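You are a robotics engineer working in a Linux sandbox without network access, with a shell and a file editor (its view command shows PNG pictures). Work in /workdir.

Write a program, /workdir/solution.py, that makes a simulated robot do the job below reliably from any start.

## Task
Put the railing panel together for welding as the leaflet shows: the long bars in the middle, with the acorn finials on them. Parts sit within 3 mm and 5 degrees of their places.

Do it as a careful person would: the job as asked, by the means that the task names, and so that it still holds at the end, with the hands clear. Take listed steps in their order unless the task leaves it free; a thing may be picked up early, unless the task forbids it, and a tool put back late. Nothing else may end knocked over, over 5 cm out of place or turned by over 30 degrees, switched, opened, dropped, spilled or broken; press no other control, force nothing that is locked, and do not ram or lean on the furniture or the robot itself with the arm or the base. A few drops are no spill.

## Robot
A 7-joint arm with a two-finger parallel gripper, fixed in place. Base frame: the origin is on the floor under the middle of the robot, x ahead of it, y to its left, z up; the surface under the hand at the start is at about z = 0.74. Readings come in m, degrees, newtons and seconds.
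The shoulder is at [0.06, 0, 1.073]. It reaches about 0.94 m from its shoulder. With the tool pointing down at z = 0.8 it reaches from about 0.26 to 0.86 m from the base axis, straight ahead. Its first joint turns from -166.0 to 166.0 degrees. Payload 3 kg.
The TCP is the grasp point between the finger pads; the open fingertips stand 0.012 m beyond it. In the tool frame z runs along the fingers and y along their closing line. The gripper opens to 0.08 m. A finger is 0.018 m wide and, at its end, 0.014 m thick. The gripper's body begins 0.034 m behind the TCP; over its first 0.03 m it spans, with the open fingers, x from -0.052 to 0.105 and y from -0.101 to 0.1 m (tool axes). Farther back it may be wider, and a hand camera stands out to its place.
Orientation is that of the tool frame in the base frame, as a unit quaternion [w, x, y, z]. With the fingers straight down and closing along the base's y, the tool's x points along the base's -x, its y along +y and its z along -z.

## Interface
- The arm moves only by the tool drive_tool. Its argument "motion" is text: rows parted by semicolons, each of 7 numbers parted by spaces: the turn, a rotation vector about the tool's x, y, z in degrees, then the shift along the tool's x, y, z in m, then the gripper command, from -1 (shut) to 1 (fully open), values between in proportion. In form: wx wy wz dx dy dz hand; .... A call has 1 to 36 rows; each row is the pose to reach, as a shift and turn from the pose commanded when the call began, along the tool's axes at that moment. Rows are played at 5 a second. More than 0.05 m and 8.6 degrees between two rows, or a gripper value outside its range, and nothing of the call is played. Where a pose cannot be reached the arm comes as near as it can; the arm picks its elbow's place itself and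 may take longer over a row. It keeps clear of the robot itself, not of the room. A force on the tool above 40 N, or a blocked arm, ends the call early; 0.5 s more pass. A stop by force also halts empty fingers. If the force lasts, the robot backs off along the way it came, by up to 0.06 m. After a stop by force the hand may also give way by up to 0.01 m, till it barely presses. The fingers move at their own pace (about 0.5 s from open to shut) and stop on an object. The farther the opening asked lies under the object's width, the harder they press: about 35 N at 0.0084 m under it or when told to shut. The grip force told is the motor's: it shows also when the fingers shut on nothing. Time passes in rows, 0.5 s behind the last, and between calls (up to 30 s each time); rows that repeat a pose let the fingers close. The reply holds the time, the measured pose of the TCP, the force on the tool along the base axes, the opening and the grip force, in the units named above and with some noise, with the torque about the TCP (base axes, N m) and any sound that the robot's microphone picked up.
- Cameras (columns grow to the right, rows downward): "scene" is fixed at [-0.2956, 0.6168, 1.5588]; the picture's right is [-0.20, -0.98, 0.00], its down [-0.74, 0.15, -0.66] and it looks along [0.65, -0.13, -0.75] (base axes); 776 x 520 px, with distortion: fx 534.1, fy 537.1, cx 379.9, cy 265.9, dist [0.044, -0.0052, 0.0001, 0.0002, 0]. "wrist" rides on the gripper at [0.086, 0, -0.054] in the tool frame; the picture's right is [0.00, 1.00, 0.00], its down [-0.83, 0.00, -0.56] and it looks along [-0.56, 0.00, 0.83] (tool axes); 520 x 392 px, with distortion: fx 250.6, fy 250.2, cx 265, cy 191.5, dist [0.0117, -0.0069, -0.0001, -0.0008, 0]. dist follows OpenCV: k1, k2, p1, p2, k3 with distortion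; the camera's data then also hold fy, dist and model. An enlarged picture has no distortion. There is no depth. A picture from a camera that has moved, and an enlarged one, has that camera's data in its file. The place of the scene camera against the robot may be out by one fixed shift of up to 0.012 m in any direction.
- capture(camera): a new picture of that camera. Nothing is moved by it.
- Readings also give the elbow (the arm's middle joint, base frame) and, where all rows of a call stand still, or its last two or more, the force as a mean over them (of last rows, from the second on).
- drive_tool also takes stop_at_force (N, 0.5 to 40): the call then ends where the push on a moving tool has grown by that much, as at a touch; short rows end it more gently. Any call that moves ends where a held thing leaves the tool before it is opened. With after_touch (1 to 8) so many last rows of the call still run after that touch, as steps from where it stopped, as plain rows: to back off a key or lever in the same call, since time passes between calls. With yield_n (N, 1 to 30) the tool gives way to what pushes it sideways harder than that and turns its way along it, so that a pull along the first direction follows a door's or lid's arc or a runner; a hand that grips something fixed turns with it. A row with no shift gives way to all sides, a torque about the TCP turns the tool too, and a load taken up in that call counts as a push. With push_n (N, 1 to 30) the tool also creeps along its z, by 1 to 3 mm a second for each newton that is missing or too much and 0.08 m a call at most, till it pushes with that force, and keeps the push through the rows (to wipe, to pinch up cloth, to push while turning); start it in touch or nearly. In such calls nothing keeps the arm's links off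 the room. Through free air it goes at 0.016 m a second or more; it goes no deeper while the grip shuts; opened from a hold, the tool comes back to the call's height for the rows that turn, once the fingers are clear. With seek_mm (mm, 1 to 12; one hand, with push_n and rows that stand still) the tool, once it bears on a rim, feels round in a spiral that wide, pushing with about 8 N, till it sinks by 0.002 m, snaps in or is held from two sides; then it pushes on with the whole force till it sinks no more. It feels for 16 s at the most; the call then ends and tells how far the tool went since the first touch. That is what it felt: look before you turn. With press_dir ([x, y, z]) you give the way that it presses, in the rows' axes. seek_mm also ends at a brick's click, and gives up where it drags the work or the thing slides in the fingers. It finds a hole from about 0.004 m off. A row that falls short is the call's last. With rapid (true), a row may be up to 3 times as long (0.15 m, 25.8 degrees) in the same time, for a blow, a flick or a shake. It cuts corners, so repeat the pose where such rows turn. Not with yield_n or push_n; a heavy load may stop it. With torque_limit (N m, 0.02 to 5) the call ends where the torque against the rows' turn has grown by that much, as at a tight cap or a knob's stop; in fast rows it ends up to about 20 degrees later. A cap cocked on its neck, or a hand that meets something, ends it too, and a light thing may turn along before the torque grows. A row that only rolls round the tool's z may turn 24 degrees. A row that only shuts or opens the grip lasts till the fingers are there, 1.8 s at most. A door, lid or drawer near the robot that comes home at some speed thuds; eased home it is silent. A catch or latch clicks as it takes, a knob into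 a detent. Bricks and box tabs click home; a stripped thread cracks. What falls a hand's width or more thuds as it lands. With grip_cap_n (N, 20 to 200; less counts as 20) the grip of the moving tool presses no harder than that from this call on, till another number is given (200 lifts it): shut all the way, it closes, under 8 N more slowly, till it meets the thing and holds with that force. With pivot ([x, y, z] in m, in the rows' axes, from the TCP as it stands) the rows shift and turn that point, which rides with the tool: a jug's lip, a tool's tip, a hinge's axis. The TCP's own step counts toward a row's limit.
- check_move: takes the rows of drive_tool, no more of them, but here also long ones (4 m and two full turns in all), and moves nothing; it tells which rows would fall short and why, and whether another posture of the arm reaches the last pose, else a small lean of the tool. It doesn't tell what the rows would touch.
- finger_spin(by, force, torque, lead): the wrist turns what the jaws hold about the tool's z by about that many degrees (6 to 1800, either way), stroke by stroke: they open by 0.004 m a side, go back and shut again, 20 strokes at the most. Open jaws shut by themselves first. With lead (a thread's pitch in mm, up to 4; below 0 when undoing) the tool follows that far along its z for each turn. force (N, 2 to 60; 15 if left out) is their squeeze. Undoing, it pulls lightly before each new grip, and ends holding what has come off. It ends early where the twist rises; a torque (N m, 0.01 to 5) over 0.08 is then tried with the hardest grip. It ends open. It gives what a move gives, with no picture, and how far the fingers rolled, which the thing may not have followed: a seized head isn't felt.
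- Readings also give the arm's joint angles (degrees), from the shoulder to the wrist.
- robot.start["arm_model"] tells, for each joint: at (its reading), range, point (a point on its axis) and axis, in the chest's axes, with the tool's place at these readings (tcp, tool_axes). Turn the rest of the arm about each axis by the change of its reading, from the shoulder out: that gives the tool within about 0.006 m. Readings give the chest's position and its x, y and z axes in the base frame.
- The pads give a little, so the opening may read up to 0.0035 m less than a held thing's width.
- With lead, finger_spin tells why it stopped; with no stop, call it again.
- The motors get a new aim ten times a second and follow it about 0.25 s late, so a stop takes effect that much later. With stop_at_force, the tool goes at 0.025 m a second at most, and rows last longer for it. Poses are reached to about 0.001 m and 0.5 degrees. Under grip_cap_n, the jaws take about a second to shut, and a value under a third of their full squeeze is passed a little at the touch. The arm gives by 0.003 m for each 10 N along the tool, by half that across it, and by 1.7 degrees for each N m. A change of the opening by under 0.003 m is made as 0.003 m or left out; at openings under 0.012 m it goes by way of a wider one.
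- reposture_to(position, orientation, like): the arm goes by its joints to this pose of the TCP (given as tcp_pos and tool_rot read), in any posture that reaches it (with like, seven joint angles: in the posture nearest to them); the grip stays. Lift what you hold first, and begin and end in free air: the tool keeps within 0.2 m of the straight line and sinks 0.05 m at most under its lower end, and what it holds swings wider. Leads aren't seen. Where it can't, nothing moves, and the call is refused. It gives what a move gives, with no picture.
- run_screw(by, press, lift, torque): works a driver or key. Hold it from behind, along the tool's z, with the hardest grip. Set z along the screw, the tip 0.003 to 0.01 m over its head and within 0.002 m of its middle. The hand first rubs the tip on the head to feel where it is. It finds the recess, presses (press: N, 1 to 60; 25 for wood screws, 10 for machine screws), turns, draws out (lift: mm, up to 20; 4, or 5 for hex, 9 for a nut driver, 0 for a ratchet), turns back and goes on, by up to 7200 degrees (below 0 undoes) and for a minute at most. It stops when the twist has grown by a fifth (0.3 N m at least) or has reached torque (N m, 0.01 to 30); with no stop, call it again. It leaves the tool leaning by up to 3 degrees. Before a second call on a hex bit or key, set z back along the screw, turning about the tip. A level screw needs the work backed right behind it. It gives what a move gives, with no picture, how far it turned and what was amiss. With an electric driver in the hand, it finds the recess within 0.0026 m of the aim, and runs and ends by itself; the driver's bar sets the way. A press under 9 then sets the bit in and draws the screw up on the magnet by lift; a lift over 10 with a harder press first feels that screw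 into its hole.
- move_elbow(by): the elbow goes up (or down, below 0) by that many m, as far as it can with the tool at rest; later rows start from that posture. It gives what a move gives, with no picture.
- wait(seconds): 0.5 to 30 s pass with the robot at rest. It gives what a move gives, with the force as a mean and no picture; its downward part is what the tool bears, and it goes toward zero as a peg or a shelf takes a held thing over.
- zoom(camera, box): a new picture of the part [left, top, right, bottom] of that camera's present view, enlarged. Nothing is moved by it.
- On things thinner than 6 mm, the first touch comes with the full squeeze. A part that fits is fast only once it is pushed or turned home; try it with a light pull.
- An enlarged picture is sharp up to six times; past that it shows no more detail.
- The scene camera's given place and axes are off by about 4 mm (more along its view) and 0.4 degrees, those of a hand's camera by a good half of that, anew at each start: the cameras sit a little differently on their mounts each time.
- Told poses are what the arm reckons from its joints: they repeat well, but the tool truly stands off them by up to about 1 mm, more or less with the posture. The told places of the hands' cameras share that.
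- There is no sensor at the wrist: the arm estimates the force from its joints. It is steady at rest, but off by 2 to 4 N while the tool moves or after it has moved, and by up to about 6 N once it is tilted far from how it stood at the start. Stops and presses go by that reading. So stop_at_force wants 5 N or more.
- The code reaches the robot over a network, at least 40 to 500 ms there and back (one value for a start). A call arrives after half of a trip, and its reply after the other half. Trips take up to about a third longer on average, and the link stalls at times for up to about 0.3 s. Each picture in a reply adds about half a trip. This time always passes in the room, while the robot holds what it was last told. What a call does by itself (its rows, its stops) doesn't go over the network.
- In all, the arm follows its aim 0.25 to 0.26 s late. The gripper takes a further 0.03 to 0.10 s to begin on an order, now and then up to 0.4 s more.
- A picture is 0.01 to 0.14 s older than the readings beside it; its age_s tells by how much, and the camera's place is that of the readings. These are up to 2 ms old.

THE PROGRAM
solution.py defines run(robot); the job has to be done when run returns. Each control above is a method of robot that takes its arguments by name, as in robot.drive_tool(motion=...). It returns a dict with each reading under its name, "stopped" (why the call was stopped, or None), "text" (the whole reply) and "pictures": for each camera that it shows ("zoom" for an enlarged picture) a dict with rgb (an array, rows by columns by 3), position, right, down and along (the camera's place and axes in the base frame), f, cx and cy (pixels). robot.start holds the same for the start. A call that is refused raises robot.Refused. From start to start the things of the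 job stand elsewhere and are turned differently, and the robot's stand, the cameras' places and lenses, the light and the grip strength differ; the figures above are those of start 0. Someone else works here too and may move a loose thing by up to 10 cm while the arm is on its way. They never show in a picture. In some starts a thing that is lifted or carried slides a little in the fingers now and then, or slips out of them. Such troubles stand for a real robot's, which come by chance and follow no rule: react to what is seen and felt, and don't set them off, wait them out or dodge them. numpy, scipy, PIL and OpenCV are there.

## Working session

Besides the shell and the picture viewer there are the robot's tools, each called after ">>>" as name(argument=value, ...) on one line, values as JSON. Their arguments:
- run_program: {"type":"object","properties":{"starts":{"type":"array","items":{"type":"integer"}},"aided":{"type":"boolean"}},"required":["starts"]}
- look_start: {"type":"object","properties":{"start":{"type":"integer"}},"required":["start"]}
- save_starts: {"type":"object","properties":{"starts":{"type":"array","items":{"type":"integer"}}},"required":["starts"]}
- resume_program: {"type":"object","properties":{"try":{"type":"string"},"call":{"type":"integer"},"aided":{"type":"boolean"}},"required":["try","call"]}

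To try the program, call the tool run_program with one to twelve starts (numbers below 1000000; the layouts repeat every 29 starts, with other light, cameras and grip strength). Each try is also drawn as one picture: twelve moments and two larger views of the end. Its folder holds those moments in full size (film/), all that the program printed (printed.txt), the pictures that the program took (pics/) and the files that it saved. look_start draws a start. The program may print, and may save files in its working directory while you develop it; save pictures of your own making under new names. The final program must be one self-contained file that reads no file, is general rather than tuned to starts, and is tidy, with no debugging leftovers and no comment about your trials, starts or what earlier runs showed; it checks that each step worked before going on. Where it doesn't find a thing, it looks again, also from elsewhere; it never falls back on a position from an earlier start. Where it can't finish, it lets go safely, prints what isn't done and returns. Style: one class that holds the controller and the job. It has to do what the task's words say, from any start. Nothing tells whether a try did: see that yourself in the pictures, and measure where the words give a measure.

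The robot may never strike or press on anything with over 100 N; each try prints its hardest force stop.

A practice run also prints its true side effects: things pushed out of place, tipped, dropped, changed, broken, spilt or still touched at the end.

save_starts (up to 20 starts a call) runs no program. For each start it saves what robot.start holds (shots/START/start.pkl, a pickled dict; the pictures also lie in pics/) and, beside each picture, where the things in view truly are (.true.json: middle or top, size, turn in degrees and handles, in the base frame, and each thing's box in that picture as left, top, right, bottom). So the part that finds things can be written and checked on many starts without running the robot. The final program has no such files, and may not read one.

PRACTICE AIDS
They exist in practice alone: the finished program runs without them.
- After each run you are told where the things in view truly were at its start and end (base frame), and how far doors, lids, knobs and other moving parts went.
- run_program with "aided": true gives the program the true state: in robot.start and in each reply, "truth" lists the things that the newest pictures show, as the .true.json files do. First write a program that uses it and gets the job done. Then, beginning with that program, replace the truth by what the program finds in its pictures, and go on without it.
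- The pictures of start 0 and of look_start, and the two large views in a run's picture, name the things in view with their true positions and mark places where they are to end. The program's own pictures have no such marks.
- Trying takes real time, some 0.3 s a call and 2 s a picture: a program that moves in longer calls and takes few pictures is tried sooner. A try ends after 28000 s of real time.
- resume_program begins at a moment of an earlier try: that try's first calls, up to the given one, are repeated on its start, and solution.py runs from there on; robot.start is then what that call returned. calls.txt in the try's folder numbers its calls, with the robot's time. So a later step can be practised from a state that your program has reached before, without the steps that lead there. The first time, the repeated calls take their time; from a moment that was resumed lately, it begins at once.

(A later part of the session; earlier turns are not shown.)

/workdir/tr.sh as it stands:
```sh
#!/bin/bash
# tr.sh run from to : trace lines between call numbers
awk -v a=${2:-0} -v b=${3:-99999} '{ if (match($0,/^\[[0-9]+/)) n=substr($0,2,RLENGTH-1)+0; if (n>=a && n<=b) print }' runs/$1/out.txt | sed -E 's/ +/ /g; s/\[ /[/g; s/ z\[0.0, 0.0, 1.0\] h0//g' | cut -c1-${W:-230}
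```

```bash
cd /workdir; for s in 37 38 39 40 42 43; do echo "== $s"; grep -E "thuds|end real" runs/011_start$s/out.txt; done; W=190 ./tr.sh 011_start37 90 660 | grep -v "  base\|  feel True\|survey\|  load"
```

```text
== 37
[659 1248s] thuds []
[659 1248s] end real 1354 cpu 177
== 38
[595 1343s] thuds []
[595 1343s] end real 1373 cpu 221
== 39
[521 1076s] thuds []
[521 1076s] end real 1154 cpu 143
== 40
[1046 2235s] thuds []
[1046 2235s] end real 2197 cpu 364
== 42
[510 991s] thuds []
[510 991s] end real 1051 cpu 128
== 43
[540 1039s] thuds []
[540 1039s] end real 1112 cpu 115
[93 175s] study [867. -51. 754.8] [] []
 short 268 558; long 303 594; short 338 629; long 374 665; rail 737 234; rail 782 92; ring 894 237; ring 696 124; ball 560 467; acorn 584 541; ball 460 721; sleev 315 717; sleev 394 482; aco
[93 175s] ===== long bar -0.033
[93 175s] pick rail [737.1 234.2 747.3] z[0.0, 0.0, 1.0] h44 att [223.9 0. -0. ] grip [33. 0. 7.2] rel [-23.7 0. -0. ] 0.012 0
[99 186s] feel True [0.6 0.1 0.2] [1.4, 0.9, 0.3]
[101 189s] gripped 0.0298 [0.81, 0.81, 0.88, 0.88]
[101 189s] set down rail [260.9 457.8 747.3] z[0.0, 0.0, 1.0] h156
[104 195s] load [-0.4 0. 2.3] [0.1 1.1 -0. ] True 0.89
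[107 200s] feel True [0.7 0.2 0.6] [0.3, 0.6, -2.1]
[109 203s] pick long bar [303.1 593.7 833.8] att [0. 0. -0.] grip [0. 0. 76.] rel [144.4 0. -0. ] 0.012 0
[114 213s] feel True [0.5 0.1 -0.3] [0.6, 0.3, 1.0]
[116 215s] gripped 0.0157 [0.75, 0.75, 0.78, 0.78]
[120 221s] load [-1.4 0.4 -0.4] [-0.2 0.2 -0. ] True 0.78
[120 221s] base [0.2 -0.2 0.1] -0.09 tips [0. 0. 0.] [0.91]
[120 221s] release [-5.7 -0.2 0.2] 0.012 0
[122 225s] feel True [0.5 0.1 1.8] [0.8, 0.8, 3.4]
[128 232s] misfit long bar 0.12 [0.84, 0.84] [-0. -0.3 0.3] [-0.3 0.1 0. ]
[128 232s] ===== long bar 0.033
[128 232s] pick long bar [373.6 664.6 833.8] att [0. 0. -0.] grip [0. 0. 76.] rel [174.3 0. -0. ] 0.012 0
[133 241s] feel True [-0.2 -0.4 -0.5] [1.2, -0.5, 0.0]
[135 243s] gripped 0.0157 [0.77, 0.77, 0.79, 0.79]
[139 249s] load [-1.1 0.2 0.3] [0.1 0.3 -0. ] True 0.8
[139 249s] base [-0.1 -0.1 0.1] 0.02 tips [0. 0. 0.] [0.93]
[139 249s] release [-5.7 -0.3 -0.1] 0.012 0
[141 253s] feel True [-0.2 0.1 2. ] [1.1, -0.4, 4.0]
[147 260s] misfit long bar 0.11 [0.81, 0.82] [0.1 -0.2 0.3] [-0.1 0.1 0. ]
[147 260s] ===== short bar -0.099
[147 260s] pick short bar [267.6 558. 819.8] att [0. 0. -0.] grip [0. 0. 62.] rel [189.3 0. -0. ] 0.012 0
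[152 269s] feel True [0.6 -0.2 -0.8] [0.8, 0.5, 1.0]
[154 272s] gripped 0.0157 [0.82, 0.81, 0.79, 0.79]
[158 277s] load [-0.3 -0.2 -0.8] [0.1 -0.2 0. ] True 0.75
[158 277s] base [-0.1 0.1 -0.4] 0.05 tips [0. 0. 0.] [0.88]
[158 277s] release [9.4 0.2 -0.1] 0.012 0
[160 282s] feel True [1. 0.4 2.7] [-1.4, -1.5, 5.3]
[166 290s] misfit short bar 0.26 [0.83, 0.81] [0. -0.2 0.7] [-0.1 0.1 0. ]
[166 290s] ===== short bar 0.099
[166 290s] pick short bar [338.1 629.4 819.8] att [0. 0. -0.] grip [0. 0. 62.] rel [189.4 0. -0. ] 0.012 0
[171 300s] feel True [0. -0. -0.1] [1.0, -0.4, 0.5]
[173 302s] gripped 0.0157 [0.75, 0.76, 0.79, 0.79]
[178 308s] load [-2.6 0.1 1.4] [-0.1 1.1 -0. ] True 0.76
[178 308s] base [0.1 0. 0.1] -0.05 tips [0. 0. 0.] [0.86]
[178 308s] release [9.3 -1.1 0.1] 0.012 0
[180 314s] feel True [-0.6 0.4 1.1] [-0.8, 0.0, 2.9]
[186 322s] misfit short bar 0.2 [0.72, 0.72] [0.1 0.1 0.6] [0.1 -0. -0. ]
[186 322s] ===== sleeve -0.099
[186 322s] pick sleeve [394.2 482. 752.3] att [225. 45. -0.] grip [-4.9 0. 8.9] rel [144.3 45. -0. ] 0.003 0.022
Setback: the sleeve is not where it was.
[207 376s] study [394.2 482. 752.3] [] []
[211 382s] study [423. 543. 754.8] ['sleeve [423.2 542.3 752.3]'] [0.78]
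[216 394s] study [834. -99. 754.8] ['ring [825.5 -99.3 763.8] z[-0.13, 0.99, 0.0] h98'] [0.8]
 rail 782 92; ring 894 237; ring 696 124; ball 560 467; acorn 584 541; ball 460 721; sleev 315 717; acorn 437 415; sleev 380 344; sleev 438 309; rail 261 458; sleev 423 542; ring 825 -99
[216 394s] ===== sleeve -0.099
[216 394s] pick sleeve [423.2 542.3 752.3] att [180. 45. -0.] grip [-2.1 0. 6.1] rel [129.4 45. -0. ] 0.003 0.022
[222 409s] feel True [0.5 0.1 0.6] [1.4, -0.5, -0.5]
[224 412s] gripped 0.0243 [0.79, 0.8, 0.79, 0.79]
[228 419s] base [0.3 -0.8 -1.1] 0.06 tips [0.2 0.2 0. ] [0.8, 0.74]
[232 423s] load [0. -0.1 0.3] [0.2 -0.3 0. ] True 0.83
[236 426s] load [0.4 0.2 -0.3] [-0.1 0.1 -0. ] True 0.81
[236 426s] release [144.3 45.3 -0.1] 0.003 0.0229
[238 434s] feel True [0.4 0.8 -0.3] [1.1, 0.3, 1.0]
[245 448s] misfit sleeve 0.15 [0.84, 0.84] [0. 0.3 0.4] [-0.1 0.1 0. ]
[245 448s] ===== sleeve -0.033
[245 448s] pick sleeve [314.8 717.3 752.3] att [-15. 45. -0.] grip [-4.9 0. 8.9] rel [144.4 45. -0. ] 0.003 0.05
[251 460s] feel True [-0.1 0. 1. ] [1.9, -0.2, 1.5]
[253 462s] gripped 0.0243 [0.86, 0.86, 0.8, 0.8]
[257 469s] base [-0.7 0.4 0. ] -0.09 tips [0.6 0.2 0. ] [0.81, 0.86]
[260 472s] load [-1. 0.3 1.8] [-0.2 -1. -0. ] True 0.79
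[260 472s] release [-35.5 46. 0.2] 0.003 0.0495
[262 479s] feel True [0.2 0.2 0.1] [-1.1, -0.8, -0.4]
[268 486s] misfit sleeve 0.39 [0.79, 0.8] [0.5 -0.4 1. ] [0.1 0. 0. ]
[268 486s] ===== sleeve 0.033
[268 486s] pick sleeve [438.2 308.8 752.3] att [240. 45. -0.] grip [-4.9 0. 8.9] rel [144.3 45. -0. ] 0.003 0.05
[274 498s] feel True [-0.1 0.1 -0.3] [0.5, -0.8, -0.4]
[276 501s] gripped 0.0237 [0.89, 0.88, 0.81, 0.81]
[280 510s] base [0.8 -0.1 0.4] -0.04 tips [0.5 0.4 0. ] [0.78, 0.77]
[283 512s] load [0.5 -0. -0.5] [0.1 -0.2 0. ] True 0.82
[283 512s] release [144.2 45.2 -0.1] 0.003 0.0507
[285 519s] feel True [-0.4 0.2 0.3] [2.8, -0.3, 1.4]
[292 533s] misfit sleeve 0.29 [0.79, 0.79] [0. 0.8 0.3] [0. -0.1 0. ]
[292 533s] ===== sleeve 0.099
[292 533s] pick sleeve [379.5 343.6 752.3] att [120. 45. -0.] grip [-4.9 0. 8.9] rel [-50.7 45. -0. ] 0.003 0.022
[299 549s] feel True [0.6 -0.6 -0.1] [1.7, -0.3, 1.2]
[301 552s] gripped 0.0237 [0.79, 0.79, 0.76, 0.76]
[306 564s] base [-0.7 0.6 0. ] 0.11 tips [0.3 -0. 0. ] [0.85, 0.77]
[310 567s] load [-0.5 0.5 0.6] [0.1 -0.8 0. ] True 0.79
[310 567s] release [-50.6 45.8 -0. ] 0.003 0.0218
[312 574s] feel True [0.1 -0.1 0.4] [0.3, 1.3, -1.9]
[318 581s] misfit sleeve 0.22 [0.85, 0.85] [0. -0.3 0.6] [0.1 0. -0. ]
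[318 581s] ===== rail 0.0
[318 581s] pick rail [260.9 457.8 747.3] z[0.0, 0.0, 1.0] h156 att [-23.7 0. -0. ] grip [0. 0. 7.2] rel [234.4 0. -0. ] 0.003 0.071
[324 591s] feel True [0.2 -0.7 0.3] [2.3, 2.5, 0.1]
[326 594s] gripped 0.0298 [0.98, 0.98, 0.92, 0.92]
[328 599s] base [0.1 -0.8 0.2] 0.02 tips [0.5 -0.2 0. ] [0.87, 0.87, 0.8, 0.7, 0.87]
[330 602s] load [0. 0.3 0.4] [-0. -0.4 0.1] True 0.75
[330 602s] release [234.5 0.4 0. ] 0.003 0.0706
[332 607s] feel True [-0. 0. 0.2] [1.8, 0.7, -2.8]
[333 607s] load [-0.2 -0. 1. ] [-0.1 0.6 0. ] True 0.74
[339 619s] misfit rail 0.21 [0.83, 0.83] [-0.1 -0.4 -0.5] [0. 0. -0.2]
[339 619s] ===== ring 0.0
[339 619s] pick ring [696.3 124.4 763.8] z[-0.86, 0.5, 0.0] h150 att [239.7 -0. -0. ] grip [-13. -29.5 0. ] rel [234.4 -10. 0. ] 0.003 0.013
[345 629s] feel True [0.3 -0.5 0. ] [0.4, 0.8, 1.1]
[347 632s] gripped 0.0195 [0.94, 0.93, 0.96, 0.96]
[352 638s] load [-0.2 0.3 0.1] [-0.5 0.1 0. ] True 0.95
[352 638s] base [0.4 -0. -0.3] -0.01 tips [0. 0. 0.] [0.73, 0.79, 0.0]
[352 638s] release [234.4 -10.1 0.5] 0.003 0.0131
[354 645s] feel True [-0.4 -0.5 -0.5] [1.3, 0.5, 0.1]
[360 655s] misfit ring 0.67 [0.7, 0.7] [1.3 1.1 1.1] [-0. -0. 0.2]
[360 655s] ===== ring -0.066
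[360 655s] pick ring [825.5 -99.3 763.8] z[-0.13, 0.99, 0.0] h98 att [187.7 -0. -0. ] grip [0. -30. 0.] rel [234.4 -15. 0. ] 0.006 0.01
Setback: something new lies next to the ring.
[384 713s] study [795. -216. 754.8] [] []
 rail 782 92; ring 894 237; ball 560 467; acorn 584 541; ball 460 721; acorn 437 415; ring 825 -99
[384 713s] ===== ring -0.066
[384 713s] pick ring [825.5 -99.3 763.8] z[-0.13, 0.99, 0.0] h98 att [187.7 -0. -0. ] grip [0. -30. 0.] rel [234.4 -15. 0. ] 0.006 0.01
Setback: something new lies next to the ring.
 rail 782 92; ring 894 237; ball 560 467; acorn 584 541; ball 460 721; acorn 437 415; ring 825 -99
[401 747s] ===== ring -0.066
[401 747s] pick ring [825.5 -99.3 763.8] z[-0.13, 0.99, 0.0] h98 att [187.7 -0. -0. ] grip [0. -30. 0.] rel [234.4 -15. 0. ] 0.006 0.01
Setback: something new lies next to the ring.
 rail 782 92; ring 894 237; ball 560 467; acorn 584 541; ball 460 721; acorn 437 415; ring 825 -99
[421 796s] ===== ring -0.066
[421 796s] pick ring [825.5 -99.3 763.8] z[-0.13, 0.99, 0.0] h98 att [187.7 -0. -0. ] grip [0. -30. 0.] rel [234.4 -15. 0. ] 0.006 0.01
Setback: something new lies next to the ring.
 rail 782 92; ring 894 237; ball 560 467; acorn 584 541; ball 460 721; acorn 437 415; ring 825 -99
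[440 847s] ===== ring -0.066
[440 847s] pick ring [825.5 -99.3 763.8] z[-0.13, 0.99, 0.0] h98 att [187.7 -0. -0. ] grip [0. -30. 0.] rel [234.4 -15. 0. ] 0.006 0.01
[447 872s] feel True [-0.2 0.1 0.1] [0.9, -0.1, 0.3]
[449 874s] gripped 0.0198 [0.91, 0.93, 0.96, 0.97]
[453 881s] load [0.2 0.3 0.4] [0.3 0.8 -0. ] True 0.92
[453 881s] base [-0.4 -0.5 -0.8] -0.05 tips [0. 0. 0.] [0.76, 0.88, 0.0]
[456 884s] load [0. 0. -0.] [0. 0.5 -0. ] True 0.94
[456 884s] base [-0. -0. 0.2] -0.02 tips [0. 0. 0.] [0.77, 0.64, 0.0]
[456 884s] release [234.4 -11.3 -0.3] 0.006 0.0124
[458 891s] feel True [0.5 0.3 -0.1] [0.3, -1.0, -1.7]
[464 901s] misfit ring 0.3 [0.71, 0.71] [-0.7 0.3 0.4] [-0. 0. -0.4]
[464 901s] ===== ring 0.066
[464 901s] pick ring [894. 237. 763.8] z[0.91, 0.42, 0.0] h25 att [21.2 30.2 -6.1] grip [6.9 0. 4. ] rel [-35.7 30. 0. ] 0.012 0
[470 915s] feel True [0.2 -0.5 0.8] [2.4, 0.2, 0.2]
[472 918s] gripped 0.0483 [0.87, 0.87, 0.84, 0.84]
[472 918s] set down ring [457. 552.1 763.8] z[-0.81, 0.58, 0.0] h144
[475 925s] load [1.2 -0.2 0.7] [0.3 -0.7 -0.1] True 0.58
[478 931s] feel False [0. -0.2 1.4] [0.0, 0.4, -0.5]
[480 933s] pick ring [457. 552.1 763.8] z[-0.81, 0.58, 0.0] h144 att [234.3 -0. -0. ] grip [-13. -29.5 0. ] rel [234.3 5. 0. ] 0.006 0.006
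[485 942s] feel True [0. 0.5 -0.1] [0.8, 0.0, 0.2]
Setback: the ring slipped out of the fingers.
[507 986s] study [495. 516. 754.8] ['ring [497.2 536.6 749.8]'] [0.69]
[511 1000s] study [747. -135. 754.8] [] []
[515 1007s] study [816. -165. 754.8] [] []
 rail 782 92; ball 560 467; acorn 584 541; ball 460 721; acorn 437 415; ring(toppled) 497 537
[515 1007s] ===== ring 0.066
[515 1007s] pick ring [497.2 536.6 749.8] att [-15. 57. -0.] grip [-3. 0. 13.] rel [9.3 -33. -0. ] 0.003 0
[521 1023s] feel True [0.4 0.1 -0.3] [-0.2, -0.5, 0.8]
[523 1026s] gripped 0.048 [0.82, 0.82, 0.84, 0.84]
[523 1026s] set down ring [456.9 552.2 763.8] z[-0.99, -0.16, 0.0] h-171
[526 1030s] load [-1.7 0.3 1.7] [0.1 1.9 0. ] True 0.84
[526 1030s] set down ring [456.9 552.2 763.8] z[-0.81, 0.58, 0.0] h144
[526 1030s] set down ring [456.9 552.2 763.8] z[0.81, -0.58, 0.0] h-36
[526 1030s] set down ring [456.9 552.2 763.8] z[-0.99, -0.16, 0.0] h-171
[526 1030s] set down ring [456.9 552.2 763.8] z[-0.16, 0.99, 0.0] h99
[530 1041s] load [-0.1 0.2 0.3] [-0.1 0.6 -0. ] True 0.72
[533 1047s] feel True [0.7 0.3 -0.1] [2.1, -0.3, 1.6]
[535 1049s] pick ring [456.9 552.2 763.8] z[-0.16, 0.99, 0.0] h99 att [189.3 -0. -0. ] grip [-13. -29.5 0. ] rel [234.4 5. 0. ] 0.003 0.003
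[540 1058s] feel True [0.4 -0.1 -0.4] [1.0, -0.3, 1.9]
[542 1060s] gripped 0.0195 [0.81, 0.81, 0.96, 0.96]
[546 1066s] load [0.5 0.6 -0.6] [0. 0.1 0. ] True 0.92
[546 1066s] base [0.1 0.1 -0.5] 0.02 tips [0. 0. 0.] [0.8, 0.72, 0.0]
[546 1066s] release [234.4 4.9 -0. ] 0.006 0.0063
[548 1073s] feel True [0.2 0.3 -0.1] [0.8, -1.6, 0.3]
[554 1082s] misfit ring 0.53 [0.75, 0.75] [-1.2 0.2 0.9] [0. -0. 0.1]
[554 1082s] ===== rail 0.0
[554 1082s] pick rail [782.2 91.6 747.3] z[0.0, 0.0, 1.0] h54 att [234.1 -15. -0. ] grip [-33. 0. 10.] rel [234.4 -15. -0. ] 0.003 0.016
[560 1094s] feel True [0.3 -0.1 0.3] [2.6, -0.2, 1.9]
[562 1097s] gripped 0.0298 [0.71, 0.71, 0.76, 0.76]
[564 1100s] base [0. 0. 0.] 0.00 tips [-0.6 0.6 0. ] [0.06, 0.09, 0.0, 0.07, 0.91, 0.86]
[566 1104s] load [0.2 0.3 3. ] [0. -3.9 -0. ] True 0.81
[566 1104s] release [234.4 -11.1 -0. ] 0.006 0.0186
[568 1109s] feel True [-0.4 0.1 -0.5] [2.1, 0.0, -1.9]
[569 1109s] load [0.1 -0.2 0.3] [0.1 0. 0. ] True 0.81
[575 1119s] misfit rail 0.45 [0.84, 0.85] [1. 0.2 0.9] [0. 0. 0.3]
[575 1119s] ===== ball finial -0.099
[575 1119s] pick ball finial [559.7 466.8 763.3] att [15. 0. -0.] grip [-0. -0. -5.5] rel [189.4 0. -0. ] 0.012 0
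[581 1130s] feel True [0.3 0.1 -0.6] [2.1, -1.3, 1.7]
[583 1132s] gripped 0.0234 [0.77, 0.77, 0.84, 0.84]
[587 1137s] load [-1. -0. 0.7] [0.2 0.2 0. ] True 0.77
[587 1137s] base [0.1 0.2 0.4] -0.01 tips [-0.7 0.1 0. ] [0.88, 0.79]
[587 1137s] release [9.4 -0.2 -0.2] 0.012 0
[589 1140s] feel True [0.3 0.5 2. ] [1.2, 0.7, 3.6]
[595 1148s] misfit ball finial 0.26 [0.8, 0.8] [0.1 0.6 0.5] [-0.2 -0. -0. ]
[595 1148s] ===== ball finial 0.099
[595 1148s] pick ball finial [460.4 721. 763.3] att [255. -15. -0.] grip [0. -0. -5.5] rel [204.4 -15. -0. ] 0.012 0
[601 1160s] feel True [-0.1 -0.4 -0.1] [0.5, -0.6, 0.1]
[603 1162s] gripped 0.0234 [0.91, 0.9, 0.87, 0.87]
[607 1168s] load [-2.7 0.1 1.6] [0. 3.2 -0. ] True 0.75
[607 1168s] base [0. -0.7 -0.2] -0.01 tips [0.3 1.4 0. ] [0.71, 0.79]
[607 1168s] release [264.4 -18.2 -0. ] 0.012 0
[609 1172s] feel True [0.3 0.1 2. ] [1.5, 0.3, 5.0]
[615 1181s] misfit ball finial 0.18 [0.67, 0.67] [0.2 -0.1 0.5] [-0.3 -0. 0. ]
[615 1181s] ===== acorn finial -0.033
[615 1181s] pick acorn finial [584. 540.6 764.3] att [0. 0. -0.] grip [-0. -0. -6.5] rel [144.4 0. -0. ] 0.012 0
[621 1190s] feel True [-0.5 0.2 -0.3] [1.7, 0.0, 0.3]
[623 1193s] gripped 0.0237 [0.84, 0.84, 0.88, 0.88]
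[627 1198s] load [0. 0.1 -0.7] [0.1 -0.9 -0. ] True 0.75
[627 1198s] base [-0. 0.5 0.1] -0.03 tips [-0.2 0.1 0. ] [0.84, 0.78]
[627 1198s] release [-5.7 0.9 -0.1] 0.012 0
[629 1202s] feel True [0.8 -0. 2.3] [-0.4, -0.8, 5.0]
[635 1210s] misfit acorn finial 0.3 [0.87, 0.87] [-0.2 -0.3 0.8] [0. 0. -0.]
[635 1210s] ===== acorn finial 0.033
[635 1210s] pick acorn finial [436.6 414.6 764.3] att [0. 0. -0.] grip [-0. -0. -6.5] rel [189.3 0. -0. ] 0.012 0
[641 1220s] feel True [-0.1 0.2 0.4] [0.8, -0.2, -0.1]
[643 1223s] gripped 0.024 [0.89, 0.89, 0.9, 0.9]
[648 1229s] load [-0.2 -0.1 0.2] [-0.1 -1.3 0. ] True 0.77
[648 1229s] base [0.1 -0.1 0.2] 0.01 tips [-0.2 -0. 0. ] [0.9, 0.79]
[648 1229s] release [9.3 1.3 0.1] 0.012 0
[650 1233s] feel True [0.4 0.8 2.6] [-1.4, -0.7, 4.1]
[656 1241s] misfit acorn finial 0.29 [0.87, 0.87] [-0. 0.5 0.7] [0.1 0.1 -0. ]
[658 1244s] withdraw [37.6, 19.9, 12.9, 88.7, -27.8, 72.1, -85.9]
[659 1248s] thuds []
[659 1248s] end real 1354 cpu 177
```

```bash
cd /workdir && ls && wc -l src/*.py && cat mk.sh tr.sh
```

```text
cal.pkl
dv.py
ed.py
fix.pkl
lib0.py
logs.py
meas.py
mk.sh
mont.py
ov.py
pics
runs
shots
show.py
solution.py
src
src_v1
src_v2
src_v3
start0
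t1.py
t10.py
t11.py
t12.py
t13.py
t14.py
t15.py
t16.py
t17.py
t18.py
t19.py
t2.py
t20.py
t21.py
t22.py
t23.py
t24.py
t25.py
t26.py
t27.py
t28.py
t3.py
t4.py
t5.py
t6.py
t7.py
t8.py
t9.py
tr.sh
trk.py
v
vt.py
world0.pkl
world1.pkl
world10.pkl
world13.pkl
world3.pkl
world6.pkl
world7.pkl
world9.pkl
    50 src/body.py
     3 src/cam14.py
   315 src/detect.py
    29 src/drops.py
    53 src/exp1.py
    51 src/exp1b.py
    21 src/exp2.py
   104 src/geo.py
   616 src/main.py
   224 src/plan.py
    22 src/rec.py
   140 src/shapes.py
    60 src/tail.py
   233 src/vision.py
  1921 total
#!/bin/bash
cd /workdir/src; cat geo.py shapes.py body.py vision.py detect.py plan.py main.py rec.py $@ tail.py > ../solution.py; cd ..; python -c "exec(open('solution.py').read())"
#!/bin/bash
# tr.sh run from to : trace lines between call numbers
awk -v a=${2:-0} -v b=${3:-99999} '{ if (match($0,/^\[[0-9]+/)) n=substr($0,2,RLENGTH-1)+0; if (n>=a && n<=b) print }' runs/$1/out.txt | sed -E 's/ +/ /g; s/\[ /[/g; s/ z\[0.0, 0.0, 1.0\] h0//g' | cut -c1-${W:-230}
```

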